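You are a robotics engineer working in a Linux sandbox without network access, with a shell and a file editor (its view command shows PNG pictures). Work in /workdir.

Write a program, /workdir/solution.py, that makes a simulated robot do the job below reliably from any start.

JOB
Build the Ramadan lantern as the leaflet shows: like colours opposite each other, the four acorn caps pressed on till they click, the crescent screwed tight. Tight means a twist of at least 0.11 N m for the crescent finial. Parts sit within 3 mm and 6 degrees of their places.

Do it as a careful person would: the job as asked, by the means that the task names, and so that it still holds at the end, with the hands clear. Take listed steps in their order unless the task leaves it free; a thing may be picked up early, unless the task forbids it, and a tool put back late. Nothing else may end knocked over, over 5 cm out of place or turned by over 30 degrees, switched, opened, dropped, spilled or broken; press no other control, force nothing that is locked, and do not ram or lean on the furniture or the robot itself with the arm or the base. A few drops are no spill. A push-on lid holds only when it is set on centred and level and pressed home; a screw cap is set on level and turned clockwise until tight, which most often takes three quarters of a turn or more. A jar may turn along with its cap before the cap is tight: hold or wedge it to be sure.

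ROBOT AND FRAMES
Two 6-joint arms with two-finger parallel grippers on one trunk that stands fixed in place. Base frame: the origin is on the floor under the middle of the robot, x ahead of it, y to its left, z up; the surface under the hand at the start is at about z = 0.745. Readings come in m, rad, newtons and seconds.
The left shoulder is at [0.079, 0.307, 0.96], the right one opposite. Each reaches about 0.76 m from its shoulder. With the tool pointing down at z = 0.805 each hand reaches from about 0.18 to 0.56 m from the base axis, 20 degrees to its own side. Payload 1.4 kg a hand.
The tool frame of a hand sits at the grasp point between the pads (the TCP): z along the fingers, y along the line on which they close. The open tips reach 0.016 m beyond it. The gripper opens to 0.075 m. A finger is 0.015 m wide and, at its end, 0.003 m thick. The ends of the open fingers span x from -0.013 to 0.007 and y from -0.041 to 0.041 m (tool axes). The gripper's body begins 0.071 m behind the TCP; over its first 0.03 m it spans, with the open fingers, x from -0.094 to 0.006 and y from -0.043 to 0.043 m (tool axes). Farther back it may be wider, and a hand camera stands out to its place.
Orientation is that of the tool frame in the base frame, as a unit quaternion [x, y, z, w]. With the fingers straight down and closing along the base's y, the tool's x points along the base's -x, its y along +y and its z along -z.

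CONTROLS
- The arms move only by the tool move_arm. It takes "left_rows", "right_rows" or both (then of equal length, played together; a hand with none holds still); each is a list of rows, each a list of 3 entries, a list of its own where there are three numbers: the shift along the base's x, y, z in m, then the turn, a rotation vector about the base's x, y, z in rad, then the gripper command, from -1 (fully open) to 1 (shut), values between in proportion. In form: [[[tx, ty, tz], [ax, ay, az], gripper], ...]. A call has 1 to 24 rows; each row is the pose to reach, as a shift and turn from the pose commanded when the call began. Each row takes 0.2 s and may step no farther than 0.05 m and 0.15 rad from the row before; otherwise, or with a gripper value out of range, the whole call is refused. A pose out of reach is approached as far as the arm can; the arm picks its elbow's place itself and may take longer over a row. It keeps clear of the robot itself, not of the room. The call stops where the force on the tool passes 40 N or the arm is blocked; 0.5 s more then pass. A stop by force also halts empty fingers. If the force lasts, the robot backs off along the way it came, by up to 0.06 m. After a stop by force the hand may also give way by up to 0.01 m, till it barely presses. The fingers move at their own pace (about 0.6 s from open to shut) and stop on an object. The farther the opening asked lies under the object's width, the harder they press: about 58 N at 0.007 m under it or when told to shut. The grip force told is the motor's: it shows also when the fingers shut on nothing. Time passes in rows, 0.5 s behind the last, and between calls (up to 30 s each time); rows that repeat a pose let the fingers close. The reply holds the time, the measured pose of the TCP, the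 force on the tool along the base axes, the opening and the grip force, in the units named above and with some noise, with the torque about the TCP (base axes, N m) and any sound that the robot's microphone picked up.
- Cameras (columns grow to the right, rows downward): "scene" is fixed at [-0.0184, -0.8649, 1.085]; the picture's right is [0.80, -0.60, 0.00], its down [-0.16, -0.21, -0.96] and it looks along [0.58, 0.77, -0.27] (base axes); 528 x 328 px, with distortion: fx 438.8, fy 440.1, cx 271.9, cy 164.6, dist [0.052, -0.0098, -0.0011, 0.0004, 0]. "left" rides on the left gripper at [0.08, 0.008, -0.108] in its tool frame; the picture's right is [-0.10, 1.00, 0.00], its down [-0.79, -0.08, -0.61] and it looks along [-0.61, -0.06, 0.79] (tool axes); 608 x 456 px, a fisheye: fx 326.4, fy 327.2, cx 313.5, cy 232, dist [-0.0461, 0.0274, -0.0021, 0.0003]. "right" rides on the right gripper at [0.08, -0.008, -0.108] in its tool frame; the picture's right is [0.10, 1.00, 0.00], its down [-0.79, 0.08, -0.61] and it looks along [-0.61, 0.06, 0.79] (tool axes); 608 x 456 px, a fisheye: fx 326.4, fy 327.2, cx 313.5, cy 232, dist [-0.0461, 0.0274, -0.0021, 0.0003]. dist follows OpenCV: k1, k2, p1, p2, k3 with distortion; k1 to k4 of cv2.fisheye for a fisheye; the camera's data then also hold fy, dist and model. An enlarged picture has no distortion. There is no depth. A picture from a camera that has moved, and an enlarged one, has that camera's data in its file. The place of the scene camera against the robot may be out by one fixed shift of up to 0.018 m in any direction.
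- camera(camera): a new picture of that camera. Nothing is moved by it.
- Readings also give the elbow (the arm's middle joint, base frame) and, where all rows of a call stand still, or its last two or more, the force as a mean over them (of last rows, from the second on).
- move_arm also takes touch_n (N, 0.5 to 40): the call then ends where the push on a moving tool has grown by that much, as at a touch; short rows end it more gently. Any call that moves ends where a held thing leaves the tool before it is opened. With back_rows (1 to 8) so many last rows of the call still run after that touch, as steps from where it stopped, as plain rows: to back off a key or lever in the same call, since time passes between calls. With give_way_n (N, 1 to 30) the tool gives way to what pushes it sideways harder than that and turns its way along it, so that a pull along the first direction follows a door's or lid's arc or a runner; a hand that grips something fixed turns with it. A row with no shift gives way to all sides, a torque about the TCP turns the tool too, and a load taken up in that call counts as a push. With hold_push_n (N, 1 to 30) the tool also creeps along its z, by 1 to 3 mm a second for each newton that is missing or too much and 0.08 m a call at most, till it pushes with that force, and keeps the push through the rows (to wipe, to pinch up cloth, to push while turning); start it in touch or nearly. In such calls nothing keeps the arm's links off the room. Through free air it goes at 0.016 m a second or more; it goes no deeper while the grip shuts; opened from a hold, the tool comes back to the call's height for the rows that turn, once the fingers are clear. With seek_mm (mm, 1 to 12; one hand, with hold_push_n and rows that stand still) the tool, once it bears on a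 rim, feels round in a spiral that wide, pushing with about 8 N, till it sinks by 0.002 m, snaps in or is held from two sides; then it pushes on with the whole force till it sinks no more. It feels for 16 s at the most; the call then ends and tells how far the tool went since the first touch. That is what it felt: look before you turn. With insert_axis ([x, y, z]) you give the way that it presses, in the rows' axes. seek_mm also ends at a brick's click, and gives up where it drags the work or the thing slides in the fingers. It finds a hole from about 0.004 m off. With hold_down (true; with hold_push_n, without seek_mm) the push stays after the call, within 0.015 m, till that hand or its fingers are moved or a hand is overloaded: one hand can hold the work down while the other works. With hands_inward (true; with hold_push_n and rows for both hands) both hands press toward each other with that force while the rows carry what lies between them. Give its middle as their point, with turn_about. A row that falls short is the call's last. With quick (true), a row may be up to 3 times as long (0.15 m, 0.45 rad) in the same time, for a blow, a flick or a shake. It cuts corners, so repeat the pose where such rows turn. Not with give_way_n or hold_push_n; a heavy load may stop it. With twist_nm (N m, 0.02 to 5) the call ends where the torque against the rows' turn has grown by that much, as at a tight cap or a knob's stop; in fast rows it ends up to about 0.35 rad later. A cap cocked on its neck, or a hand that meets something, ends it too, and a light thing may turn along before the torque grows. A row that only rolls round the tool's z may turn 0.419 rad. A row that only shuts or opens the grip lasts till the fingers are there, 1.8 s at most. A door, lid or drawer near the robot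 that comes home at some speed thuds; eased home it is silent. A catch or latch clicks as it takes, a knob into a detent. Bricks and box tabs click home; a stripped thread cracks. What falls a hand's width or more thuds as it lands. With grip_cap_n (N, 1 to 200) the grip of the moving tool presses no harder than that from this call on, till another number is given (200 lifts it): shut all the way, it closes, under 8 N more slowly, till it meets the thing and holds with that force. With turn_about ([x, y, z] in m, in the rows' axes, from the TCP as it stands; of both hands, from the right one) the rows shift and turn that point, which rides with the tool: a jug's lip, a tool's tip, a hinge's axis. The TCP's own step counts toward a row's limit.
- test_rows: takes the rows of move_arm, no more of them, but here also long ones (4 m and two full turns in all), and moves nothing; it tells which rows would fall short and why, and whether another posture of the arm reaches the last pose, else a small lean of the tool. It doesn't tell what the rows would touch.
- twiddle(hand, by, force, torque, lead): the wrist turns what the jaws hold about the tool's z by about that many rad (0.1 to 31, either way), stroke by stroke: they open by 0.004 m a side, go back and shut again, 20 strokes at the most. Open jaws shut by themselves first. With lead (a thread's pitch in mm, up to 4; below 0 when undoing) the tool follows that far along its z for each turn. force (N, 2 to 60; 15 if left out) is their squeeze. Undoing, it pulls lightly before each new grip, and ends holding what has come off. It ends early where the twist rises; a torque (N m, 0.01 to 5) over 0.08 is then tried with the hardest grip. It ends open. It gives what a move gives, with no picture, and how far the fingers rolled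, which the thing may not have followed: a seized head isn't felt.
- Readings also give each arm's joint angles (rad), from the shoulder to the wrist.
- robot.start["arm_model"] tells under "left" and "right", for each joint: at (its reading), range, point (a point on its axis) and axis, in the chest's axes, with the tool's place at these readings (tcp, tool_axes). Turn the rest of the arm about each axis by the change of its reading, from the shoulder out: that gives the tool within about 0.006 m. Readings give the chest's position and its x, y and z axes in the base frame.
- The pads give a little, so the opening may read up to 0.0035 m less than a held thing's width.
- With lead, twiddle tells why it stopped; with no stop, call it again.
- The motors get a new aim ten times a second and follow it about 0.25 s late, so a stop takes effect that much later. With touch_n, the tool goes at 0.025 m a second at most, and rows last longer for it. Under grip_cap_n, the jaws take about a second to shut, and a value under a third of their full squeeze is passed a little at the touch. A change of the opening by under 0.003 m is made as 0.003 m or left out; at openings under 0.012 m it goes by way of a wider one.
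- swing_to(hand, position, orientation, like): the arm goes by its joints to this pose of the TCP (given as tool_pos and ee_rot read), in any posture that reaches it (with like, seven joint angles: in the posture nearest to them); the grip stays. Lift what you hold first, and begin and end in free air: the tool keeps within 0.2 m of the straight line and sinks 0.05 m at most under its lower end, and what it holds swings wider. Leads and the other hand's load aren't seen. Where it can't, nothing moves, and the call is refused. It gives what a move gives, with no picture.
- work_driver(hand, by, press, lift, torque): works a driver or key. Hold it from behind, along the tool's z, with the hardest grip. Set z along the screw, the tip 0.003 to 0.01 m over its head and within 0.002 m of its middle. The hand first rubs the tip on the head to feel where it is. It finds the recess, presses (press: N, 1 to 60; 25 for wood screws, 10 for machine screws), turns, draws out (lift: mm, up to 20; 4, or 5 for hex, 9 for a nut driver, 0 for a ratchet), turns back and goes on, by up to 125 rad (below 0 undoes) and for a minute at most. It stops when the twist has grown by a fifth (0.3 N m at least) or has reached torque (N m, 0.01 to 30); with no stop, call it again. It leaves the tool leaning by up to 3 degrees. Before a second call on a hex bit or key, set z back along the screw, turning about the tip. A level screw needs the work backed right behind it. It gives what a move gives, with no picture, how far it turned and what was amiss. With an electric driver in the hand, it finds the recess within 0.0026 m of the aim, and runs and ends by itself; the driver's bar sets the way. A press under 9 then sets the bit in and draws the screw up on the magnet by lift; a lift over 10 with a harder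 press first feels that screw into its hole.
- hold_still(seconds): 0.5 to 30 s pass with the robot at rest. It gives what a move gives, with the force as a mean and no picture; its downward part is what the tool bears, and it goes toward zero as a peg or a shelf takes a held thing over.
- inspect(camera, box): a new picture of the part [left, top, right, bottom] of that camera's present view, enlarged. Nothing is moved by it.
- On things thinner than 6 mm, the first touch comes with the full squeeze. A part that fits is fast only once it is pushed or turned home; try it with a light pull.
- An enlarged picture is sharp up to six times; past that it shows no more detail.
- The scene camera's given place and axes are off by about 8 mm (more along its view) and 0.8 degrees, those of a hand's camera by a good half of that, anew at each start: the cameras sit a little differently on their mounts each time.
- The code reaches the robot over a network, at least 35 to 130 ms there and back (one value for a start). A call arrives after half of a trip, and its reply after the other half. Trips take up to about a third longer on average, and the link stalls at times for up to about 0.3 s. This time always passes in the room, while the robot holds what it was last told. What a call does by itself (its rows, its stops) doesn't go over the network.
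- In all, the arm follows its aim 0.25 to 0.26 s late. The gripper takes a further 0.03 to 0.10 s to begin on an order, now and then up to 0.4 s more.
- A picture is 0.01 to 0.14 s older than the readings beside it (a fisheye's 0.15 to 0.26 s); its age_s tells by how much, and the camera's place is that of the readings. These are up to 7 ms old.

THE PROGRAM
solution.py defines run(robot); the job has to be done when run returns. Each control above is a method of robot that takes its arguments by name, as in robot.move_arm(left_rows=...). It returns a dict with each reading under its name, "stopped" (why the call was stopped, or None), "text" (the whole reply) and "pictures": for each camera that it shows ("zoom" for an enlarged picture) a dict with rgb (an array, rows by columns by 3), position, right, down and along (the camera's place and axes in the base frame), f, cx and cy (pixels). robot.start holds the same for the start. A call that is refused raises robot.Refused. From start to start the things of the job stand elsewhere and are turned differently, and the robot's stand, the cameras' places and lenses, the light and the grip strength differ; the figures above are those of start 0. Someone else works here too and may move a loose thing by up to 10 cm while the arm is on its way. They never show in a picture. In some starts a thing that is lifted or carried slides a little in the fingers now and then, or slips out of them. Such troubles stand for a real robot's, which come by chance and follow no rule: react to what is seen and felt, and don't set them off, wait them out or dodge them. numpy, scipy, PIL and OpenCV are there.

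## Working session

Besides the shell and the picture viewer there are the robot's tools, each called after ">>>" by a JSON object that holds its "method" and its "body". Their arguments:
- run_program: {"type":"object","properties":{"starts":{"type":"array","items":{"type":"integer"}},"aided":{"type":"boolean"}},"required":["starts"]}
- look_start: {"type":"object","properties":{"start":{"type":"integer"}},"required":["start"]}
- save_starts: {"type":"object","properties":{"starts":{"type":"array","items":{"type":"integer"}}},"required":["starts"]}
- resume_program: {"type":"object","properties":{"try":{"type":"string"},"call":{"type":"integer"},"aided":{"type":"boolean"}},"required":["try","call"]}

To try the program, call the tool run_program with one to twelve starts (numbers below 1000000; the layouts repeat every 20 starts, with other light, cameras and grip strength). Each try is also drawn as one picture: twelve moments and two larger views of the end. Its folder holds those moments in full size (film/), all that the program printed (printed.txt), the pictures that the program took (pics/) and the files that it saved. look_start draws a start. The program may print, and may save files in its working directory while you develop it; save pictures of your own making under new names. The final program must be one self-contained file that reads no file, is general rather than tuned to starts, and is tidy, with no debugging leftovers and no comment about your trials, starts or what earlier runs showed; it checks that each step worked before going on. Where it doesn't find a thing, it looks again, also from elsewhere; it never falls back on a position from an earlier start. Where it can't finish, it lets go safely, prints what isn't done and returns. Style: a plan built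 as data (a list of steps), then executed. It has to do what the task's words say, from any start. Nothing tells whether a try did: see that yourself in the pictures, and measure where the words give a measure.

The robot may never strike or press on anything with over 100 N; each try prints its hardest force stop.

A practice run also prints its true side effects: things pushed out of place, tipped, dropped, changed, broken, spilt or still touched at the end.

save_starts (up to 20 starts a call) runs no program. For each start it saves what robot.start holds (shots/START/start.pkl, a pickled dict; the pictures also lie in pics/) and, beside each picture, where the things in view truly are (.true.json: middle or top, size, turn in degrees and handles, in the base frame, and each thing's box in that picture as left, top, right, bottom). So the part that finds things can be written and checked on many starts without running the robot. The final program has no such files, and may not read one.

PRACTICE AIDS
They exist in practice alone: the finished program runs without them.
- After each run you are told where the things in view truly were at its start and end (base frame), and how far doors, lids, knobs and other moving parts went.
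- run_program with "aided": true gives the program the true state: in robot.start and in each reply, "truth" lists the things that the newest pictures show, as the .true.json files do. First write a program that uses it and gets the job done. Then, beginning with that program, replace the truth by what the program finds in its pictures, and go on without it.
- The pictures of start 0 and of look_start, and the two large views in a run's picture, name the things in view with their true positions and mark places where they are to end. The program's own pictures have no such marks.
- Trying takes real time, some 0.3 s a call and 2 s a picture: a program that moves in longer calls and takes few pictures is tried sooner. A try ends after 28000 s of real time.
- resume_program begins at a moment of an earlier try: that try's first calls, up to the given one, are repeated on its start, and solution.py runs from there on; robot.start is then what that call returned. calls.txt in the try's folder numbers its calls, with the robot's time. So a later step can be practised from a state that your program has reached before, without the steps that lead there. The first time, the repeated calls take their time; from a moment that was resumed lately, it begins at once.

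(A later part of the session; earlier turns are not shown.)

```bash
cd /workdir; cat src/70_bench.py src/60_room.py
```

```text
# ---------------------------------------------------------------------------- the workplace

SURVEY_VIEWS = ((0.27, 0.34, 0, 0, 0), (0.40, 0.35, 0, 10, 0), (0.46, 0.33, 70, 0, -15),
                (0.45, 0.16, 20, 15, 0), (0.36, 0.02, 45, 12, 0), (0.30, 0.16, -35, 5, 0))
SURVEY_HEIGHT = 1.0
PARKING = (0.23, 0.34, 0, 0, 0)
NARROW_GAP = 16 * MM
OPEN_HAND = gripper_shape(FULL_GAP)
KEEP_OUT = Shape().slab(ring(330, 12), 0, 135)
GOOD_FIT = 0.45
ARM_DRIFT = spread(1.0, 0.5, 0.2, 0.4) ** 2


class Lost(Trouble):
    """A thing is not where it was thought to be."""


@dataclass(eq=False)
class Thing:
    kind: Kind
    pose: np.ndarray

    @property
    def middle(self):
        return self.kind.middle(self.pose)


def high_pose(arm, x, out, inward, tilt, lean):
    """A pose high over the table, mirrored for the arm: out is toward its own side, inward the heading away from it."""
    return shift(x, -arm.side * out, SURVEY_HEIGHT) @ tool_frame(arm.side * inward * DEG, tilt * DEG, arm.side * lean * DEG)


def levelled(pose, height):
    return shift(*pose[:2, 3], height) @ turn(Z, yaw_of(pose))


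def likeliest(picture, shape, guess, roots, others=(), colour=None):
    """Fits a shape that is most likely near the guess (the first spread), but may be farther off (a second one).

    The fewer edges show, the clearer the second fit has to win.
    """
    fits = [fit_shape(picture, shape, guess, root, others, colour, tries) for root, tries in zip(roots, (1, 3))]
    return fits[-1] if fits[-1].quality > fits[0].quality + 0.04 + 7 / (fits[0].count + 10) else fits[0]


def fit_resting(picture, kind, guess, others, tries):
    """Fits a thing that rests on the table about there; one that does not rest in its usual way counts for less."""
    upright = guess[2, 2] > 0.99
    root = spread_about(shift(*kind.middle(guess)), guess, (6, 6, 0.7 if upright else 1.5), (0.4, 0.4, 12) if upright else (7, 7, 12))
    fit = fit_shape(picture, kind.shape, guess, root, others, kind.colour, tries)
    fit.quality -= 0.07 * (abs(guess[2, 2] - kind.rests[0][2, 2]) > 0.5)
    return fit


def about(point, rotation):
    """The move(s) that rotate about a point."""
    return shift(*point) @ rotation @ shift(*-point)


def surroundings(shape, pose, margin):
    """Points that span a placed shape with a margin around it."""
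    corners = shape.corners[::1 + len(shape.corners) // 400]
    return (apply(pose, corners)[:, None] + margin * np.vstack([np.eye(3), -np.eye(3)])).reshape(-1, 3)


class Bench:
    """The robot's arms and what they know of the table."""

    def __init__(self, robot):
        self.arms = [Arm(robot, "right"), Arm(robot, "left")]
        self.table = Table()
        self.lantern = None      # the pose of the base
        self.built = []          # the parts in the lantern, with poses in its frame
        self.loose = []
        self.fixtures = []
        self.active = None       # the arm that is not parked
        self.random = np.random.default_rng(0)

    # what is where

    def assembly(self):
        """The lantern as far as it is built, as a kind of thing."""
        shape = Shape().add(BASE.shape)
        for thing in self.built:
            shape.add(thing.kind.shape, thing.pose)
        return replace(BASE, shape=shape)

    def bodies(self, without=()):
        """The shapes and poses of all things on the table."""
        bodies = [(thing.kind.shape, thing.pose) for thing in self.loose if thing not in without]
        if self.lantern is not None and BASE not in without:
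            bodies += [(BASE.shape, self.lantern)]
            bodies += [(thing.kind.shape, self.lantern @ thing.pose) for thing in self.built if thing not in without]
        return bodies

    def on_lantern(self, point):
        return np.abs(apply(inverse(self.lantern), point)[:2]).max() < 60 * MM

    @property
    def perched(self):
        """The part that has been let go on the lantern and is not known to be in its seat, if there is one."""
        return next((thing for thing in self.loose if self.on_lantern(thing.middle)), None)

    def other(self, arm):
        return self.arms[arm is self.arms[0]]

    def obstacles(self, arm, without=()):
        robot = [(OPEN_HAND, high_pose(self.other(arm), *PARKING))]
        robot += [(ARM_STAND, shift(*each.model.stand[:3, 3])) for each in self.arms]
        return Obstacles(self.table, self.bodies(without) + self.fixtures + robot)

    def nearest_arm(self, point):
        return min(self.arms, key=lambda arm: np.linalg.norm(point[:2] - arm.model.stand[:2, 3]))

    @contextmanager
    def avoiding(self, *bodies):
        """Keeps the hands clear of some more bodies for a while."""
        self.fixtures += bodies
        try:
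            yield
        finally:
            del self.fixtures[-len(bodies):]

    # getting about

    def move(self, arm, pose):
        """Takes the tool to a pose through free air."""
        goal = arm.model.joints(pose)
        way = find_way(arm, arm.shape, goal, self.obstacles(arm)) if joint_room(goal) > 0 else None
        if way is None:
            raise Trouble(f"there is no free way for the {arm.name} hand")
        arm.travel(way)
        if not arm.command_known:
            arm.take_command()

    def go(self, arm, pose, gap=None):
        """The same, once the other arm has got out of the way."""
        if self.active not in (None, arm):
            self.park(self.active)
        self.active = arm
        if gap is not None:
            arm.gap = gap
        self.move(arm, pose)

    def park(self, arm):
        self.go(arm, high_pose(arm, *PARKING))
        self.active = None

    def viewpoints(self, arm, target, distances, tilts, count, margin=25 * MM):
        """Postures, picked at random, from which the arm can look at the target."""
        draw = lambda low, high: self.random.uniform(low, high, 3000)
        poses = arm.viewpoint(target, draw(*distances), arm.bearing(target) + draw(-110, 110) * DEG,
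                              draw(*tilts) * DEG, draw(-30, 30) * DEG, draw(10, 22) * DEG)
        obstacles, hand = self.obstacles(arm), arm.shape
        postures = arm.model.joints(poses[arm.model.room(poses) > 0.1])
        free = (joints for joints in postures if abs(joints[4]) < 1.0 and obstacles.room(arm, hand, joints) > margin)
        return np.array(list(itertools.islice(free, count))).reshape(-1, 6)

    # looking round

    def overview(self, arm, scatter=0.0):
        """Wide pictures of the arm's half of the table."""
        pictures = []
        for view in SURVEY_VIEWS:
            pose = high_pose(arm, *view + scatter * self.random.uniform(-1, 1, 5) * (0.025, 0.025, 25, 8, 8))
            if arm.model.room(pose) > 0.02 and self.obstacles(arm).clearance(OPEN_HAND, pose) > 15 * MM:
                self.go(arm, pose, NARROW_GAP)
                pictures.append(arm.look())
        return pictures

    def tray_views(self, arm):
        """Wide pictures of the trays on the arm's side, from places far apart."""
        pictures = []
        for pose, _ in self.table.trays:
            if arm is self.nearest_arm(pose[:3, 3]):
                with self.avoiding((KEEP_OUT, pose)):
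                    tools = arm.model.tool(self.viewpoints(arm, pose[:3, 3], (0.27, 0.33), (-20, 30), 60))
                    eyes = (tools @ arm.model.mount)[:, :3, 3]
                    gaps = np.linalg.norm(eyes - eyes[:1], axis=1)
                    for _ in range(min(4, len(tools))):
                        best = gaps.argmax()
                        gaps = np.minimum(gaps if pictures else np.inf, np.linalg.norm(eyes - eyes[best], axis=1))
                        self.go(arm, tools[best], NARROW_GAP)
                        pictures.append(arm.look())
        return pictures

    def map_table(self, pictures):
        """Finds the table, its trays, the leaflet and the base."""
        survey = Survey(pictures)
        if survey.table is None:
            raise Trouble("the table is not in view")
        self.table = survey.table
        self.fixtures = [(tray_shape(*half / MM), pose) for pose, half in self.table.trays]
        self.fixtures += [(LEAFLET.shape, pose) for _, pose in survey.find(LEAFLET, 1)]
        self.find_lantern(survey)
        return survey

    def find_lantern(self, survey):
        for shape, pose in self.fixtures:
            if shape is LEAFLET.shape:
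                survey.explain(LEAFLET_PROP, pose)
        assembly = self.assembly()
        found = survey.find(assembly, 1)
        if not found:
            raise Lost("the base is not in view")
        pose = levelled(found[0][1], TABLE_Z)
        if self.lantern is None:
            self.lantern = pose
        change = difference(pose, self.lantern)
        change[5] = wrapped(change[5], BASE.period)
        if np.linalg.norm(change[:2]) > 12 * MM or abs(change[5]) > 10 * DEG:
            self.lantern = nudged(self.lantern, change)
        survey.explain(assembly.shape, self.lantern)

    def take_stock(self, survey):
        """Finds the parts that are not in the lantern yet."""
        self.loose = [self.perched] if self.perched else []
        known = self.built + self.loose
        for kind in LARGEST_FIRST:
            for _, pose in survey.find(kind, kind.count - sum(thing.kind is kind for thing in known)):
                survey.explain(kind.shape, pose)
                self.loose.append(Thing(kind, pose))

    def look_round(self):
        """Finds all things anew, from other places than before; with a part in one hand, only the lantern."""
        arms = sorted((arm for arm in self.arms if not arm.held), key=lambda arm: arm is not self.active)
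        survey = Survey([picture for arm in arms for picture in self.overview(arm, 1.0) + self.tray_views(arm)], self.table)
        self.find_lantern(survey)
        if len(arms) == 2:
            self.take_stock(survey)

    def calibrate(self, arm):
        """Looks at the base from many sides, until the arm's errors are known."""
        arm.gap = FULL_GAP
        calibration = Calibration(arm, self.lantern)
        postures = self.viewpoints(arm, self.lantern[:3, 3] + [0, 0, 0.03], (0.22, 0.34), (-25, 55), 120)
        agreeing = 0
        for _ in range(min(18, len(postures))):
            doubts = calibration.doubts(postures)
            best = np.argmax(np.linalg.slogdet(doubts)[1] - np.abs(postures - arm.joints).max(1))
            self.go(arm, arm.model.tool(postures[best]))
            postures = np.delete(postures, best, 0)
            picture = arm.look(surroundings(BASE.shape, self.lantern, 15 * MM))
            fit = fit_shape(picture, BASE.shape, self.lantern, np.linalg.cholesky(doubts[best] + 4 * VIEW_NOISE))
            if fit.quality > 0.55:
                agreeing = calibration.add(picture, fit)
            if agreeing >= 10:
                break
        if agreeing < 8:
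            raise Trouble(f"the {arm.name} arm's views of the base do not agree")

    def square_up(self):
        """Moves the frame of the map, which the first sight of the base has set, to lie square to the shoulders."""
        right, left = (arm.model.stand[:2, 3] for arm in self.arms)
        move = shift(SHOULDER_X) @ turn(Z, np.arctan2(*(left - right))) @ shift(*-(left + right) / 2)
        self.lantern = move @ self.lantern
        for arm in self.arms:
            errors = arm.model.errors.copy()
            errors[4] = difference(move @ arm.model.stand, arm.shoulder)
            arm.model = arm.model.with_errors(errors)

    def get_bearings(self):
        for arm in self.arms:
            arm.take_command()
        self.park(self.arms[1])
        pictures = {arm: self.overview(arm) for arm in self.arms}
        self.map_table(sum(pictures.values(), []))
        for arm in self.arms[::-1]:
            pictures[arm] += self.tray_views(arm)
            with self.avoiding((KEEP_OUT, self.lantern)):
                self.calibrate(arm)
        self.square_up()
        for arm in self.arms:
            for picture in pictures[arm]:
                picture.place(arm.model)
        self.take_stock(self.map_table(sum(pictures.values(), [])))
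        self.fixtures += [(RACK, thing.pose) for thing in self.loose if thing.kind.flat]

    # looking closely

    def examine(self, arm, kind, pose, others):
        """Goes where the thing shows well and fits it there; the pose need only be rough."""
        middle, size = kind.middle(pose), np.ptp(kind.shape.corners, axis=0).max()
        if self.active not in (None, arm):
            self.park(self.active)
        postures = self.viewpoints(arm, middle, (0.18 + 0.4 * size, 0.21 + 0.6 * size), (-15, 35), 12)
        if not len(postures):
            raise Trouble(f"there is no place to look at the {kind.name} from")
        shown = np.array([len(Picture(arm.lens, arm.model, joints, 0.0, arm.gap).edges(kind.shape, pose, others)[0])
                          for joints in postures])
        self.go(arm, arm.model.tool(postures[np.argmax(shown / (shown.max() + 1) - 0.1 * np.abs(postures - arm.joints).max(1))]))
        picture = arm.look(surroundings(kind.shape, pose, 14 * MM))
        if kind is not BASE and self.on_lantern(middle):
            roots = spread_about(shift(*middle), pose, (2, 2, 2), (2, 2, 4)), spread_about(shift(*middle), pose, (4, 4, 5), (8, 8, 15))
            fit = likeliest(picture, kind.shape, pose, roots, others, kind.colour)
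        else:
            guesses = kind.ways_to_rest([*middle[:2], self.table.floor(middle)], yaw_of(pose))
            fit = max((fit_resting(picture, kind, guess, others, 1 + 6 // len(guesses)) for guess in guesses), key=Fit.merit)
        if fit.quality < GOOD_FIT:
            raise Lost(f"the {kind.name} is not where it was")
        return fit

    def locate(self, thing):
        """Looks at a loose thing closely. If it is not there, it is struck off."""
        try:
            fit = self.examine(self.nearest_arm(thing.middle), thing.kind, thing.pose, self.bodies(without=[thing]))
        except Lost:
            self.loose.remove(thing)
            raise
        thing.pose = fit.pose
        return fit

    def sight_lantern(self, arm, focus=None, in_front=()):
        """The lantern's pose as the arm's camera sees it now; focus is the world points to enlarge."""
        shape = self.assembly().shape
        picture = arm.look(surroundings(shape, self.lantern, 3 * MM) if focus is None else focus)
        others = self.bodies(without=[BASE]) + list(in_front)
        others += [(each.held.kind.shape, each.tool @ each.held.pose) for each in self.arms if each.held]
        fit = likeliest(picture, shape, self.lantern, (spread(1.2, 0.4, 0.15, 0.6), spread(5, 0.7, 0.2, 3)), others)
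        if fit.quality < GOOD_FIT:
            raise Lost("the lantern is not where it was")
        self.lantern = levelled(fit.pose, TABLE_Z)
        return fit.pose, picture
# ---------------------------------------------------------------------------- keeping clear

FAR = 30 * MM
WRIST_RADIUS = 48 * MM
FOREARM = Shape().slab(rectangle(-110, 50, -50, 50), -50, 330)
ARM_STAND = Shape().slab(ring(70, 12), -70, 50).slab(rectangle(-60, 85, -300, 300), -220, -65)


class Obstacles:
    """What a moving hand has to keep clear of: the table top, the room beside the table, and the given bodies."""

    def __init__(self, table, bodies):
        self.table = table
        self.clouds = [apply(pose, shape.skin) for shape, pose in bodies]
        self.lows = np.array([cloud.min(0) for cloud in self.clouds]).reshape(-1, 3)
        self.highs = np.array([cloud.max(0) for cloud in self.clouds]).reshape(-1, 3)

    def within(self, low, high):
        near = np.flatnonzero(((self.highs > low) & (self.lows < high)).all(1))
        points = np.vstack([np.zeros((0, 3))] + [self.clouds[index] for index in near])
        return points[((points > low) & (points < high)).all(1)]

    def headroom(self, body, tool):
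        corners = apply(tool, body.corners)
        return (corners[:, 2] - self.table.floor(corners)).min()

    def clearance(self, body, tool):
        """The least distance, up to FAR, of a body in the tool's frame from all but the table top."""
        corners = apply(tool, body.corners)
        least = min(FAR, self.table.left + 0.015 - corners[:, 1].max(), corners[:, 1].min() - self.table.right + 0.015)
        points = apply(inverse(tool), self.within(corners.min(0) - FAR, corners.max(0) + FAR))
        for planes, ends in body.blocks if len(points) else ():
            near = points[((points > ends.min(0) - least) & (points < ends.max(0) + least)).all(1)]
            if len(near):
                least = min(least, (near @ planes[:, :3].T + planes[:, 3]).max(1).min())
        return least

    def arm_clearance(self, arm, joints):
        """The same for the wrist and the forearm."""
        elbow, pitch, wrist = arm.model.frames(joints)[2:5, :3, 3]
        centres = np.array([wrist, pitch, 0.7 * pitch + 0.3 * elbow])
        least = min(FAR + WRIST_RADIUS, self.table.left + 0.015 - centres[:, 1].max(), centres[:, 1].min() - self.table.right + 0.015)
        points = self.within(centres.min(0) - FAR - WRIST_RADIUS, centres.max(0) + FAR + WRIST_RADIUS)
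        if len(points):
            least = min(least, np.linalg.norm(points[:, None] - centres, axis=2).min())
        return least - WRIST_RADIUS

    def room(self, arm, body, joints):
        """The least distance of the whole hand and forearm from anything."""
        tool = arm.model.frames(joints)[-1]
        return min(self.clearance(body, tool), self.headroom(body, tool), self.arm_clearance(arm, joints))


def rise(arm, joints, height):
    """Postures that lift the tool by that height, drawing it back where the arm would not reach."""
    tool = arm.model.tool(joints)
    inward = unit(arm.shoulder[:2, 3] - tool[:2, 3])
    heights = np.arange(0.02, height + 0.001, 0.02)
    backs = np.arange(0, 0.2, 0.01)[:, None]
    postures = arm.model.joints(shift(backs * inward[0], backs * inward[1], heights) @ tool) if len(heights) else np.zeros((1, 0, 6))
    first = (postures[..., 2] > min(0.65, joints[2])).argmax(0)
    return np.vstack([joints, postures[first, np.arange(len(heights))].clip(JOINT_LOW + 0.02, JOINT_HIGH - 0.02)])


def find_way(arm, body, goal, obstacles):
    """Postures that lead to the goal posture, over or round whatever is in between; None if there is no way."""
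    ups, downs = rise(arm, arm.goal, 0.22), rise(arm, goal, 0.22)
    ends = [obstacles.room(arm, body, joints) for joints in (arm.goal, goal)]
    random = np.random.default_rng(0)
    heights = sorted(itertools.product((0, 2, 4, 6, 8, 11), repeat=2), key=sum)
    for trial in range(len(heights) + 400):
        up, down = heights[trial] if trial < len(heights) else random.integers(0, 8, 2)
        via = np.zeros((0, 6))
        if trial >= len(heights):
            via = (ups[up] + downs[down]) / 2 + random.normal(size=(1, 6)) * min(0.6, trial / 400)
        way = np.vstack([ups[:up + 1], via.clip(JOINT_LOW + 0.1, JOINT_HIGH - 0.1), downs[down::-1]])
        if not joint_room(way[1:]).min() > -0.01:
            continue
        lengths = np.r_[0, np.cumsum(np.linalg.norm(np.diff(way, axis=0) * [0.45, 0.45, 0.35, 0.25, 0.2, 0.12], axis=1))]
        marks = np.linspace(0, lengths[-1], int(lengths[-1] / 0.015) + 2)
        samples = np.stack([np.interp(marks, lengths, way[:, j]) for j in range(6)], 1)
        growth = 0.1 if trial < len(heights) else 0.05
        needed = np.minimum(np.minimum(ends[0] + growth * marks, ends[1] + growth * marks[::-1]) - 4 * MM, 24 * MM)
        if all(obstacles.room(arm, body, samples[i]) > needed[i] for i in random.permutation(len(marks))):
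            return way[1:]
    return None


@dataclass(eq=False)
class Hold:
    """One way to have a part in the hand at a place."""
    cost: float
    arm: Arm
    grip: Grip
    pose: np.ndarray

    @property
    def tool(self):
        return self.pose @ self.grip.pose


def lifts(height):
    """Moves that raise a pose by up to that height."""
    return shift(z=np.linspace(0, height, int(height / 0.022) + 2))


def best_hold(arm, grip, poses, moves, obstacles, slack=0.0):
    """The easiest hold on a part in any of these poses that allows all the moves; None if there is none."""
    tools = moves[:, None] @ poses @ grip.pose
    postures = solve_joints(inverse(arm.model.stand) @ tools) - arm.model.errors[0]
    rooms = joint_room(postures).min(0) + 15 * slack
    costs = 0.05 / rooms.clip(0.01) + 0.2 * postures[0, :, 4] ** 2 + 3 * np.abs(tools[0, :, 2, 1])
    best = None
    for index in sorted(np.flatnonzero((rooms > 0.06) & (tools[0, :, 2, 2] < 0.3)), key=costs.__getitem__):
        if best and costs[index] + 0.3 > best.cost:
            break
        fingers = palm = FAR
        for tool, joints in zip(tools[:, index], postures[:, index]):
            fingers = min(fingers, obstacles.headroom(grip.fingers, tool) * 3 + 2 * MM + slack)
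            palm = min(palm, obstacles.headroom(PALM, tool))
            if fingers > 0.7 * MM and palm > 4 * MM:
                fingers = min(fingers, obstacles.clearance(grip.fingers, tool) + slack)
                palm = min(palm, obstacles.clearance(PALM, tool) + slack, obstacles.arm_clearance(arm, joints) + slack)
            if fingers < 0.7 * MM or palm < 4 * MM:
                break
        else:
            cost = costs[index] + 1.5 * MM / fingers + 7 * MM / palm
            if not best or cost < best.cost:
                best = Hold(cost, arm, grip, poses[index])
    return best


def best_pair(takes, gives):
    """The cheapest two holds with the same arm and grip, as (cost, take, give)."""
    pairs = [(take.cost + give.cost + take.grip.cost, take, give) for take in takes for give in gives
             if take.arm is give.arm and take.grip is give.grip]
    return min(pairs, key=lambda pair: pair[0], default=(np.inf, None, None))
```

```bash
cd /workdir; cat src/55_survey.py src/57_kinds.py src/00_head.py; cat dev/harness.py
```

```text
# ---------------------------------------------------------------------------- finding things

AREA_LOW, AREA_SIZE = np.array([0.12, -0.78]), np.array([0.72, 1.56])
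TRAY_FLOOR = 5 * MM


@dataclass
class Table:
    """The table's near and side edges, and its trays as (pose, half sizes)."""
    near: float = 0.2
    right: float = -0.45
    left: float = 0.45
    trays: list = field(default_factory=list)

    def holds(self, points, margin=0.0):
        x, y = points[..., 0], points[..., 1]
        return (x > self.near + margin) & (y > self.right + margin) & (y < self.left - margin)

    def floor(self, points, margin=0.0):
        """The height of what lies under the points."""
        on_tray = np.zeros(points.shape[:-1], bool)
        for pose, half in self.trays:
            on_tray |= (np.abs((points[..., :2] - pose[:2, 3]) @ pose[:2, :2]) < half + margin).all(-1)
        return TABLE_Z + TRAY_FLOOR * on_tray


class Survey:
    """Finds things by their colour and bulk in wide pictures taken from several places."""

    def __init__(self, pictures, table=None):
        self.pictures, self.table = pictures, Table()
        self.labels = [picture.materials.copy() for picture in pictures]
        for picture, labels in zip(pictures, self.labels):
            self.blank(picture, labels, picture.gripper, picture.tool, 9)
        self.table = table or self.map_table()
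        if self.table:
            self.blank_room()

    @staticmethod
    def blank(picture, labels, shape, pose, margin):
        for _, corners in shape.blocks:
            corners = apply(pose, corners[::1 + len(corners) // 50])
            pixels = picture.project(((corners[:, None] + corners) / 2).reshape(-1, 3))
            hull = cv2.convexHull(pixels.round().astype(np.int32))
            cv2.fillConvexPoly(labels, hull, UNSEEN)
            cv2.polylines(labels, [hull], True, UNSEEN, 2 * margin + 1)

    def blank_room(self):
        corners = np.c_[rectangle(self.table.near, 1.2, self.table.right, self.table.left), np.full(4, TABLE_Z)]
        border = np.vstack([np.linspace(a, b, 40) for a, b in zip(corners, np.roll(corners, -1, 0))])
        for picture, labels in zip(self.pictures, self.labels):
            top = cv2.fillPoly(np.zeros_like(labels), [picture.project(border).round().astype(np.int32)], 1)
            labels[top == 0] = UNSEEN

    def explain(self, shape, pose):
        """Leaves a thing that is known out of what follows."""
        for picture, labels in zip(self.pictures, self.labels):
            self.blank(picture, labels, shape, pose, 2)

    def votes(self, height, cell, colours, contrary):
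        """For each cell of a grid at that height over the floor: how many views show the colours, and how many the contrary."""
        coarse = np.round(AREA_SIZE / cell / 4).astype(int)
        places = AREA_LOW + (np.moveaxis(np.indices(coarse), 0, -1) + 0.5) * 4 * cell
        points = np.dstack([places, self.table.floor(places) + height])
        size = tuple(4 * coarse[::-1])
        code = np.zeros((UNSEEN + 1, 2), np.float32)
        code[colours, 0] = code[contrary, 1] = 1
        total = 0
        for picture, labels in zip(self.pictures, self.labels):
            pixels = cv2.resize(picture.project(points).astype(np.float32), size)
            nearness = (0.7 - np.linalg.norm(points - picture.camera[:3, 3], axis=2)) / 0.25
            weight = cv2.resize(nearness.clip(0, 1).astype(np.float32), size)
            total = total + cv2.remap(code[labels], pixels, None, cv2.INTER_LINEAR) * weight[..., None]
        return total[..., 0], total[..., 1]

    def map_table(self):
        """The table with its trays; None if too little of it is in view."""
        cell = 3 * MM
        wood, grey = self.votes(2 * MM, cell, [WOOD], [GREY])
        regions, count = ndimage.label(ndimage.binary_opening(wood > grey + 0.05, iterations=2))
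        sizes = np.bincount(regions.ravel(), minlength=2)[1:] * cell ** 2
        if sizes.max() < 0.08:
            return None
        top = cv2.fillConvexPoly(np.zeros(wood.shape, np.uint8),
                                 cv2.convexHull(np.argwhere(regions == sizes.argmax() + 1)[:, ::-1].astype(np.int32)), 1)
        near = int(np.percentile(top[:, top.any(0)].argmax(0), 50))
        band = top[near + 15:near + 120]
        right, left = np.median(band.argmax(1)), band.shape[1] - np.median(band[:, ::-1].argmax(1))
        table = Table(AREA_LOW[0] + near * cell, AREA_LOW[1] + right * cell, AREA_LOW[1] + left * cell)
        regions, count = ndimage.label(ndimage.binary_opening((grey > wood) & ndimage.binary_erosion(top, iterations=6), iterations=3))
        for index in range(1, count + 1):
            cells = np.argwhere(regions == index).astype(np.float32)
            centre, size, angle = cv2.minAreaRect(cells)
            if len(cells) * cell ** 2 > 0.03 and len(cells) > 0.6 * size[0] * size[1]:
                pose = shift(*(AREA_LOW + (np.array(centre) + 0.5) * cell), TABLE_Z) @ turn(Z, angle * DEG)
                table.trays.append((pose, np.array(size) * cell / 2))
        return table

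    def find(self, kind, count, least=0.22):
        """The likeliest places of a kind of thing, best first, as (score, pose). Its first resting pose is the usual one."""
        found = []
        for rest in kind.rests if count > 0 else ():
            heights, inside, outside = stencil(kind.shape, rest)
            reach = np.linalg.norm(inside[:, :2], axis=1).max()
            cell = 2 * MM if reach < 0.05 else 3 * MM if reach < 0.1 else 6 * MM
            votes = [self.votes(height, cell, [kind.colour], [WOOD, GREY]) for height in heights]
            pad = int(np.linalg.norm(outside[:, :2], axis=1).max() / cell + reach / cell) + 2
            filled = np.pad([(yes - no) / (yes + no + 0.7) for yes, no in votes], ((0, 0), (pad, pad), (pad, pad)))
            hollow = np.linalg.norm(inside[:, :2], axis=1).min()
            near = ndimage.maximum_filter(filled[np.bincount(inside[:, 2].astype(int)).argmax()], 2 * int(hollow / cell) + 1)
            cells = np.argwhere(near[pad:-pad, pad:-pad] > 0.1)
            cells = cells[self.table.holds(AREA_LOW + cells * cell)] + pad
            if not len(cells):
                continue
            period = kind.period if rest[2, 2] > 0.99 else 2 * np.pi
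            yaws = np.arange(0, period, min(1.5 * cell / reach, 0.2)) if period else [0.0]
            flat, centres = filled.ravel(), np.ravel_multi_index((0, *cells.T), filled.shape)
            points = np.vstack([inside, outside])
            signs = np.r_[np.full(len(inside), 1 / len(inside)), np.full(len(outside), -0.4 / len(outside))]
            scores = np.zeros((len(yaws), len(cells)))
            for row, yaw in enumerate(yaws):
                steps = np.rint(points[:, :2] @ turn(Z, yaw)[:2, :2].T / cell).astype(int)
                offsets = (points[:, 2].astype(int) * filled.shape[1] + steps[:, 0]) * filled.shape[2] + steps[:, 1]
                scores[row] = flat[centres[:, None] + offsets] @ signs
            best = scores.max(0)
            for index in np.argsort(-best)[:400]:
                place = AREA_LOW + (cells[index] - pad + 0.5) * cell
                pose = shift(*place, self.table.floor(place)) @ turn(Z, yaws[scores[:, index].argmax()]) @ rest
                found.append((best[index] - 0.15 * (rest is not kind.rests[0]), pose))
        chosen = []
        for score, pose in sorted(found, key=lambda entry: -entry[0]):
            if score > least and len(chosen) < count and all(
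                    np.linalg.norm(kind.middle(pose) - kind.middle(other)) > kind.spacing for _, other in chosen):
                chosen.append((score, pose))
        return chosen


def stencil(shape, rest):
    """Some levels through a resting shape, with points (x, y, level's number) on its surface and points beside it."""
    random = np.random.default_rng(0)
    skin = apply(rest, random.permutation(shape.skin))
    heights = np.unique((np.percentile(skin[:, 2], [7, 25, 45, 65, 88]) / (3 * MM)).round().clip(0.5)) * 3 * MM
    gaps = np.abs(skin[:, 2:] - heights)
    inside = np.c_[skin[:, :2], gaps.argmin(1)][gaps.min(1) < 3 * MM][:120]
    margin = 3 * MM + 0.01 * np.ptp(skin, axis=0).max()
    beside = random.uniform(skin[:, :2].min(0) - 4 * margin, skin[:, :2].max(0) + 4 * margin, (8000, 2))
    levels = random.integers(len(heights), size=len(beside))
    local = apply(inverse(rest), np.c_[beside, heights[levels]])
    distance = shape.distance(local)
    over = shape.hides(local, apply(inverse(rest), np.array([0, 0, -10.0])))
    return heights, inside, np.c_[beside, levels][(distance > margin) & (distance < 3 * margin) & ~over][:80]
# ---------------------------------------------------------------------------- the parts

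@dataclass(eq=False)
class Grip:
    """The tool's pose in a part's frame, with the part's width there and how far out on the pads it lies."""
    pose: np.ndarray
    width: float
    pad: float
    cost: float = 0.0

    @property
    def opening(self):
        return min(FULL_GAP, max(self.width + 13 * MM, 18 * MM))

    def closed_on(self, width):
        """Whether fingers that have shut to this width have the part between them."""
        return max(self.width - 3.5 * MM, 1 * MM) < width < self.width + 2.5 * MM

    @cached_property
    def fingers(self):
        return fingers_shape(self.opening)


def grips(contact, width, pad, tilts, best=0, across=0, lean=0, cost=0.0):
    """Grips on one point of a part, from several tilts; the fingers close along its y, turned by across and lean."""
    return [Grip(shift(*np.array(contact) * MM) @ tool_frame(across * DEG, tilt * DEG, lean * DEG) @ shift(z=-pad * MM),
                 width * MM, pad * MM, cost + abs(tilt - best) / 100) for tilt in tilts]


@dataclass(eq=False)
class Kind:
    """A kind of thing. It looks the same after a turn by period about its z (0: after any turn)."""
    name: str
    colour: int
    shape: Shape
    period: float
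    count: int
    spacing: float
    rests: list
    grips: list = field(default_factory=list)
    weight: float = 0.0
    reversible: bool = False

    @cached_property
    def centre(self):
        return (self.shape.corners.min(0) + self.shape.corners.max(0)) / 2

    @cached_property
    def flat(self):
        return np.ptp(self.shape.corners, axis=0).min() < 4 * MM

    def middle(self, pose):
        return apply(pose, self.centre)

    def ways_to_rest(self, place, yaw=0.0):
        """The poses in which the thing can rest at a place, a twelfth of a turn apart."""
        spans = [max(self.period, 0.01) if rest[2, 2] > 0.99 else 2 * np.pi for rest in self.rests]
        return np.concatenate([shift(*place) @ turn(Z, yaw + np.arange(0, span - 0.005, 30 * DEG)) @ rest
                               for rest, span in zip(self.rests, spans)])

    def alike(self, pose):
        """The poses in which the thing fills the same room. Among those of a round one are the level ones."""
        if not self.period:
            pose = pose @ turn(Z, np.arctan2(pose[2, 1], pose[2, 0]))
        poses = pose @ turn(Z, np.arange(0, 2 * np.pi - 0.01, self.period or 15 * DEG))
        if self.reversible:
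            poses = np.concatenate([poses, poses @ shift(*2 * self.centre) @ turn(X, np.pi)])
        return poses


def resting(shape, orientation):
    """The pose in which a shape, turned so, lies on the plane z = 0 around the origin."""
    corners = apply(orientation, shape.corners)
    low, high = corners.min(0), corners.max(0)
    return shift(-(low[0] + high[0]) / 2, -(low[1] + high[1]) / 2, -low[2]) @ orientation


def part(name, colour, shape, period, count, spacing, orientations, all_grips, weight, reversible=False):
    rests = [resting(shape, each) for each in orientations]
    return Kind(name, colour, shape, period * DEG, count, spacing * MM, rests, all_grips, weight, reversible)


UPRIGHT, LYING = np.eye(4), turn(X, 90 * DEG)
LEAFLET = Kind("leaflet", PALE, leaflet_shape(), 80 * DEG, 1, 0.2, [turn(Z, -40 * DEG)])   # it faces the robot
BASE = Kind("base", BRASS, base_shape(), np.pi / 2, 1, 0.1, [UPRIGHT],
            [grip for across in range(0, 360, 45) for grip in grips((ROD_OFFSET, ROD_OFFSET, 75), 4.8, 2, (0, 15, 30), across=across)])
HOLDER = part("candle holder", BRASS, holder_shape(), 0, 1, 30, [UPRIGHT],
              grips((0, 0, 14.5), 40, 11.5, range(-30, 46, 5)), 0.7)
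CANDLE = part("candle", PALE, candle_shape(), 0, 1, 25, [UPRIGHT, LYING],
              grips((0, 0, 37), 30, 8, range(-30, 71, 10)), 0.35)
PILLAR = part("pillar", BRASS, pillar_shape(), 90, 4, 16, [UPRIGHT, LYING],
              grips((0, 0, 82), 15.6, 4, range(-20, 51, 10)) + grips((0, 0, 82), 15.6, 12, (65, 75, 85)), 1.4, reversible=True)
PANE_GRIPS = grips((0, 0, 76), 3, 5, range(-30, 41, 10))
RED_PANE = part("red pane", RED, pane_shape(), 180, 2, 40, [UPRIGHT, LYING], PANE_GRIPS, 0.3, reversible=True)
GREEN_PANE = part("green pane", GREEN, RED_PANE.shape, 180, 2, 40, [UPRIGHT, LYING], PANE_GRIPS, 0.3, reversible=True)
TOP = part("top plate", BRASS, top_shape(), 90, 1, 80, [UPRIGHT],
           grips((0, 0, 11.5), 55.8, 10.5, range(-20, 41, 10)), 0.8)
PRESSING_GRIPS = grips((0, 0, 9), 14.9, 12, range(-10, 31, 10))
SIDE_GRIPS = grips((0, 0, 9), 14.9, 12, range(60, 131, 5), best=70)
CAP = part("acorn cap", BRASS, cap_shape(), 0, 4, 13, [LYING, UPRIGHT],
           PRESSING_GRIPS + SIDE_GRIPS + grips((0, 0, 9), 14.9, 12, range(-130, -49, 10), best=-55, cost=0.5)
           + grips((0, 0, 9), 14.9, 14.5, (-110, -90, -70, 70, 90, 110), cost=1)
           + [grip for lean in (90, -90) for grip in grips((0, 0, 10), 20, 12, [0], lean=lean, cost=2)], 0.1)
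DOME = part("dome", BRASS, dome_shape(), 90, 1, 40, [UPRIGHT],
            grips((0, 0, 10), 58, 10, range(-20, 41, 10)), 0.8)
CRESCENT = part("crescent", BRASS, crescent_shape(), 180, 1, 25, [turn(X, 100 * DEG)],
                grips((0, 0, 6), 16.9, 12, range(80, 141, 5), best=90, across=90)
                + grips((0, 0, 6), 16.9, 12, range(-130, -59, 5), best=-65, across=90, cost=0.3), 0.2)
TURNING_GRIPS = [grips((0, 0, 22.5 + tilt / 15), 5, 14, [tilt])[0] for tilt in range(0, 71, 10)]
LARGEST_FIRST = (TOP, DOME, RED_PANE, GREEN_PANE, PILLAR, HOLDER, CANDLE, CRESCENT, CAP)
"""Builds the Ramadan lantern with both arms, guided by the hand cameras.

The job is the list PLAN at the end of this file. Poses are 4 x 4 matrices in metres; the sizes of
the parts and of the gripper are written in millimetres. A part's frame has its origin in the middle
of its underside and z upward, as the part sits in the finished lantern.
"""
import itertools
from contextlib import contextmanager
from dataclasses import dataclass, field, replace
from functools import cached_property

import cv2
import numpy as np
from scipy import ndimage
from scipy.spatial import ConvexHull, cKDTree
from scipy.spatial.transform import Rotation

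MM = 1e-3
DEG = np.pi / 180
TABLE_Z = 0.745
X, Y, Z = range(3)


class Trouble(Exception):
    """A step did not come out as it should."""


# ---------------------------------------------------------------------------- geometry

def unit(vectors):
    vectors = np.asarray(vectors, float)
    return vectors / (np.linalg.norm(vectors, axis=-1, keepdims=True) + 1e-12)


def shift(x=0.0, y=0.0, z=0.0):
    """Pose(s) that only translate."""
    offset = np.stack(np.broadcast_arrays(x, y, z), -1)
    pose = np.tile(np.eye(4), offset.shape[:-1] + (1, 1))
    pose[..., :3, 3] = offset
    return pose


def turn(axis, angle):
    """Pose(s) that only rotate, about a coordinate axis."""
    angle = np.asarray(angle, float)
    i, j = (axis + 1) % 3, (axis + 2) % 3
    pose = np.tile(np.eye(4), angle.shape + (1, 1))
    pose[..., i, i] = pose[..., j, j] = np.cos(angle)
    pose[..., j, i] = np.sin(angle)
    pose[..., i, j] = -np.sin(angle)
    return pose


def inverse(pose):
    return np.linalg.inv(pose)


def apply(pose, points):
    return points @ pose[:3, :3].T + pose[:3, 3]


def nudged(pose, change):
    """The pose shifted by change[:3] and turned about its own origin by change[3:], in outer axes."""
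    result = pose.copy()
    result[:3, 3] += change[:3]
    result[:3, :3] = Rotation.from_rotvec(change[3:]).as_matrix() @ pose[:3, :3]
    return result


def difference(pose, origin):
    """The change(s) that nudge origin into pose."""
    spin = pose[..., :3, :3] @ np.swapaxes(origin[..., :3, :3], -1, -2)
    return np.concatenate([pose[..., :3, 3] - origin[..., :3, 3], Rotation.from_matrix(spin).as_rotvec()], -1)


def between(start, end, count):
    """Evenly spaced poses on the straight way from start (left out) to end."""
    change = difference(end, start)
    return np.array([nudged(start, change * i / count) for i in range(1, count + 1)])


def tool_frame(heading, tilt=0.0, lean=0.0):
    """Tool orientation(s): fingers down, tilted toward the heading; the camera is on the side opposite to it."""
    return turn(Z, heading) @ turn(X, lean) @ turn(Y, np.pi - np.asarray(tilt))


def yaw_of(pose):
    return np.arctan2(pose[1, 0], pose[0, 0])


def wrapped(angle, period=2 * np.pi):
    return (angle + period / 2) % period - period / 2
"""dev harness: logs, overlays, state pickles for resume"""
import sys; sys.path.insert(0,'/workdir/dev')
from dv import *
import core, os, traceback
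LOG=None;NOW=[0.0];CALLS=[]
def log(*a):
    global LOG
    if LOG is None: LOG=open('log.txt','a')
    print('%6.1f'%NOW[0],*a,file=LOG,flush=True)
class Rec:
    def __init__(s,r): s._r=r;s.start=r.start;s.Refused=r.Refused;NOW[0]=r.start.get('t',0)
    def __getattr__(s,n):
        f=getattr(s._r,n)
        def g(**k):
            try: r=f(**k)
            except s.Refused as e: log('REFUSED',n,e);raise
            NOW[0]=r.get('t',NOW[0]);NC[0]+=1
            std=('stopped','text','t','pictures','arm_model','truth','chest position','chest axes')
            ex={a:b for a,b in r.items() if a not in std and not a.startswith(('left_','right_')) and 'joints allow' not in a}
            if n not in('camera','inspect') and (r.get('stopped') or ex): log('  !',n,r.get('stopped'),ex)
            return r
        return g
def mmdeg(d): return np.round(np.r_[d[:3]*1e3,np.degrees(d[3:])],1).tolist()
NF=[0];FITS=[]
_fit=core.fit_shape
def name_of(shape):
    for k in (BASE,)+LARGEST_FIRST:
        if k.shape is shape or (len(k.shape.creases)==len(shape.creases) and len(k.shape.blocks)==len(shape.blocks)): return k.name.split()[-1]
    return 'lantern'
def note_fit(who,f,picture,shape,guess,others,extra=''):
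    d=difference(f.pose,guess)
    if who=='check_hold': T=inverse(picture.tool);d=difference(T@f.pose,T@guess)
    log('   fit%03d'%NF[0],who,name_of(shape),'q%.2f n%d s%.1f'%(f.quality,f.count,f.surprise),mmdeg(d),extra)
    os.makedirs('fits',exist_ok=True)
    cv2.imwrite('fits/%03d.jpg'%NF[0],label(draw(picture,[(shape,f.pose)],others=others),'%d %s %s %.2f'%(NF[0],who,name_of(shape),f.quality))[...,::-1])
def fit_logged(picture,shape,guess,root,others=(),colour=None,tries=3):
    f=_fit(picture,shape,guess,root,others,colour,tries);FITS.append((f,picture,shape,guess,others));del FITS[:-14]
    if sys._getframe(1).f_code.co_name=='watch_hold':
        NF[0]+=1;note_fit('watch',f,picture,shape,guess,others,'own %s'%mmdeg(difference(inverse(guess)@f.pose,np.eye(4))));keep('watch',picture,shape,guess,root,others,colour)
    return f
core.fit_shape=fit_logged
_lk=core.likeliest
def lk(picture,shape,guess,roots,others=(),colour=None):
    f=_lk(picture,shape,guess,roots,others,colour);who=sys._getframe(1).f_code.co_name;NF[0]+=1
    near,far=FITS[-len(roots)][0],FITS[-1][0]
    note_fit(who,f,picture,shape,guess,others,('FAR near%.2f'%near.quality) if f is not near else 'far%+.2f'%(far.quality-near.quality))
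    keep(who,picture,shape,guess,roots,others,colour)
    return f
core.likeliest=lk
def keep(who,p,*rest):
    os.makedirs('fits',exist_ok=True)
    P(open('fits/%03d.pkl'%NF[0],'wb')).dump((who,NC[0],{k:v for k,v in p.shot.items() if k!='rgb'},p.tool,p.camera,p.wood,p.gripper)+rest)
def load_fit(run,n):
    who,nc,shot,tool,camera,wood,gripper,*rest=load_state(f'/workdir/runs/{run}/fits/{n:03d}.pkl',None)
    p=Picture.__new__(Picture);p.shot,p.tool,p.camera,p.wood,p.gripper=shot,tool,camera,wood,gripper
    for f in glob.glob(f'/workdir/runs/{run}/pics/*.json'):
        j=json.load(open(f))
        if np.allclose(j.get('position',[9]*3),shot['position'],atol=2e-4) and abs(j['cx']-shot['cx'])<.2 and abs(j['f']-shot['f'])<.2: p.rgb=cv2.imread(f[:-5]+'.png')[...,::-1].copy();break
    return (who,p,*rest)
_ex=Bench.examine
def ex(s,arm,kind,pose,others):
    del FITS[:]
    try: return _ex(s,arm,kind,pose,others)
    finally:
        if FITS: f,p,sh,g,o=max(FITS,key=lambda e:e[0].merit());NF[0]+=1;note_fit('examine',f,p,sh,pose,o);keep('examine',p,kind,pose,o)
Bench.examine=ex
NC=[0]
_play=Arm.play
def play(s,commands,**o):
    r=_play(s,commands,**o);R=s.reply
    CALLS.append((NOW[0],s.name,s.command,s.joints,s.lag,R[s.name+'_ft_force'],R[s.name+'_moment'],s.width))
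    who=[sys._getframe(i).f_code.co_name for i in (1,2,3,4,5)]
    if 'travel' not in who:
        w=[x for x in who if x not in('shake_through','glide','follow')][0]
        sw=strain_for(s.joints,UP,s.weight_at);wt=s.weight-(sw@(s.joints-s.goal+s.lag-USUAL_LAG))/(sw@sw)
        log('     %-11s n%-2d off'%(w,len(commands)),mmdeg(difference(s.tool,s.aim)),'z %.1f'%(s.tool[2,3]*1e3-745),'F',R[s.name+'_ft_force'],'w %.1f'%(s.width*1e3),('M %s'%R[s.name+'_moment'] if w in('twist','stroke','relax') else ''),'W %.2f'%wt if s.weight and w=='settle' else '')
    return r
Arm.play=play
def wrap(cls,name,fmt):
    f=getattr(cls,name)
    def g(s,*a,**k):
        log(' >',name,fmt(s,*a,**k));return f(s,*a,**k)
    setattr(cls,name,g)
def tl(T): return 'tilt %.0f head %.0f'%(np.degrees(np.arctan2(-T[2,0],-T[2,2])),np.degrees(np.arctan2(-T[0,1],T[1,1])))
wrap(Handler,'put_down',lambda s,arm,p:f'{p[0][:3,3]}')
wrap(Builder,'drag',lambda s,t,p:f'{t.arm.name} {t.pose[:2,3]} {np.degrees(yaw_of(t.pose)):.0f} -> {drawn(t.pose,p)[0][:2,3]} {np.degrees(yaw_of(drawn(t.pose,p)[0])):.0f}')
_ts=Bench.take_stock;NS=[0]
def ts(s,survey):
    NS[0]+=1;P(open('survey%d.pkl'%NS[0],'wb')).dump(([(p.shot,p.joints,p.strain,p.wood,p.tool,p.camera) for p in survey.pictures],s.lantern,s.built))
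    _ts(s,survey);log(' stock',s.lantern[:2,3],[(t.kind.name.split()[-1],*np.round(t.middle[:2]*1e3).astype(int).tolist())+(('lying',) if t.pose[2,2]<.9 and t.kind not in (CAP,CRESCENT) else ()) for t in s.loose])
Bench.take_stock=ts
KINDS={k.name:k for k in (BASE,LEAFLET)+LARGEST_FIRST}
class P(pickle.Pickler):
    def persistent_id(s,o):
        if isinstance(o,Rec): return ('robot',)
        if isinstance(o,Kind): return ('kind',o.name)
        if isinstance(o,Shape):
            for n,k in KINDS.items():
                if k.shape is o: return ('shape',n)
def load_state(f,robot):
    class U(pickle.Unpickler):
        def persistent_load(s,p): return robot if p[0]=='robot' else KINDS[p[1]] if p[0]=='kind' else KINDS[p[1]].shape
    b=U(open(f,'rb')).load()
    fresh=Builder.__new__(Builder)
    return b
core.print=lambda *a:(log('SAID',*a),print(*a))
_carry=Handler.carry
def carry(s,arm,*a):
    r=_carry(s,arm,*a);log(' > carry',tl(arm.aim),'room %.2f'%joint_room(arm.goal));return r
Handler.carry=carry
wrap(Handler,'grasp',lambda s,th,d,take:f'{th.kind.name} {take.arm.name} at {th.middle} {tl(take.tool)} cost {take.cost:.2f}')
wrap(Handler,'clasp',lambda s,h,k,_:f'{k.name} {h.arm.name} {tl(h.tool)} cost {h.cost:.2f} yaw {np.degrees(yaw_of(inverse(s.lantern)@h.pose)):.0f} z {h.pose[2,3]*1e3-745:.1f}')
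_sp=Builder.stands_on_pin
def sp(s,step):
    r=_sp(s,step)
    if r is not None: log(' > on pin',mmdeg(difference(r,step.seat)))
    return r
Builder.stands_on_pin=sp
def dev_run(robot,resume=None,until=99,strict=True,hook=None):
    robot=Rec(robot);first=0
    if isinstance(resume,list):
        t=robot.start['t'];c=[(abs(float(l.split()[0])-t),f,int(l.split()[2])) for f in [f'/workdir/runs/{r}/log.txt' for r in resume] for l in open(f) if l.split()[1:2]==['STEP']]
        _,f,n=min(c);resume=f.split('/')[-2]+'/state%02d.pkl'%n;print('resuming',resume)
    if resume:
        b=load_state('/workdir/runs/'+resume,robot);first=int(resume[-6:-4])
        for a in b.arms: a.note(robot.start)
    else: b=Builder(robot)
    if hook: hook(b)
    try:
        for i,step in list(enumerate(PLAN))[first:until]:
            P(open('state%02d.pkl'%i,'wb')).dump(b);log('STEP',i,step.text);t0=time.process_time()
            if strict: step.action(b,step)
            else: b.carry_out(step)
        i+=1;P(open('state%02d.pkl'%i,'wb')).dump(b);log('STEP',i,'end');print('done')
    except Trouble as e:
        log('TROUBLE',e);print('step',i,step.text,':',e)
    finally: pickle.dump(CALLS,open('calls.pkl','wb'))
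    return b
def load_pics(run,n=1):
    L,lantern,built=load_state(f'/workdir/runs/{run}/survey{n}.pkl',None);out=[]
    for shot,joints,strain,wood,tool,camera in L:
        p=Picture.__new__(Picture);p.shot,p.joints,p.strain,p.wood,p.tool,p.camera=shot,joints,strain,wood,tool,camera;p.rgb=np.asarray(shot['rgb']);p.gripper=gripper_shape(NARROW_GAP,camera=False);out.append(p)
    return out,lantern,built
```

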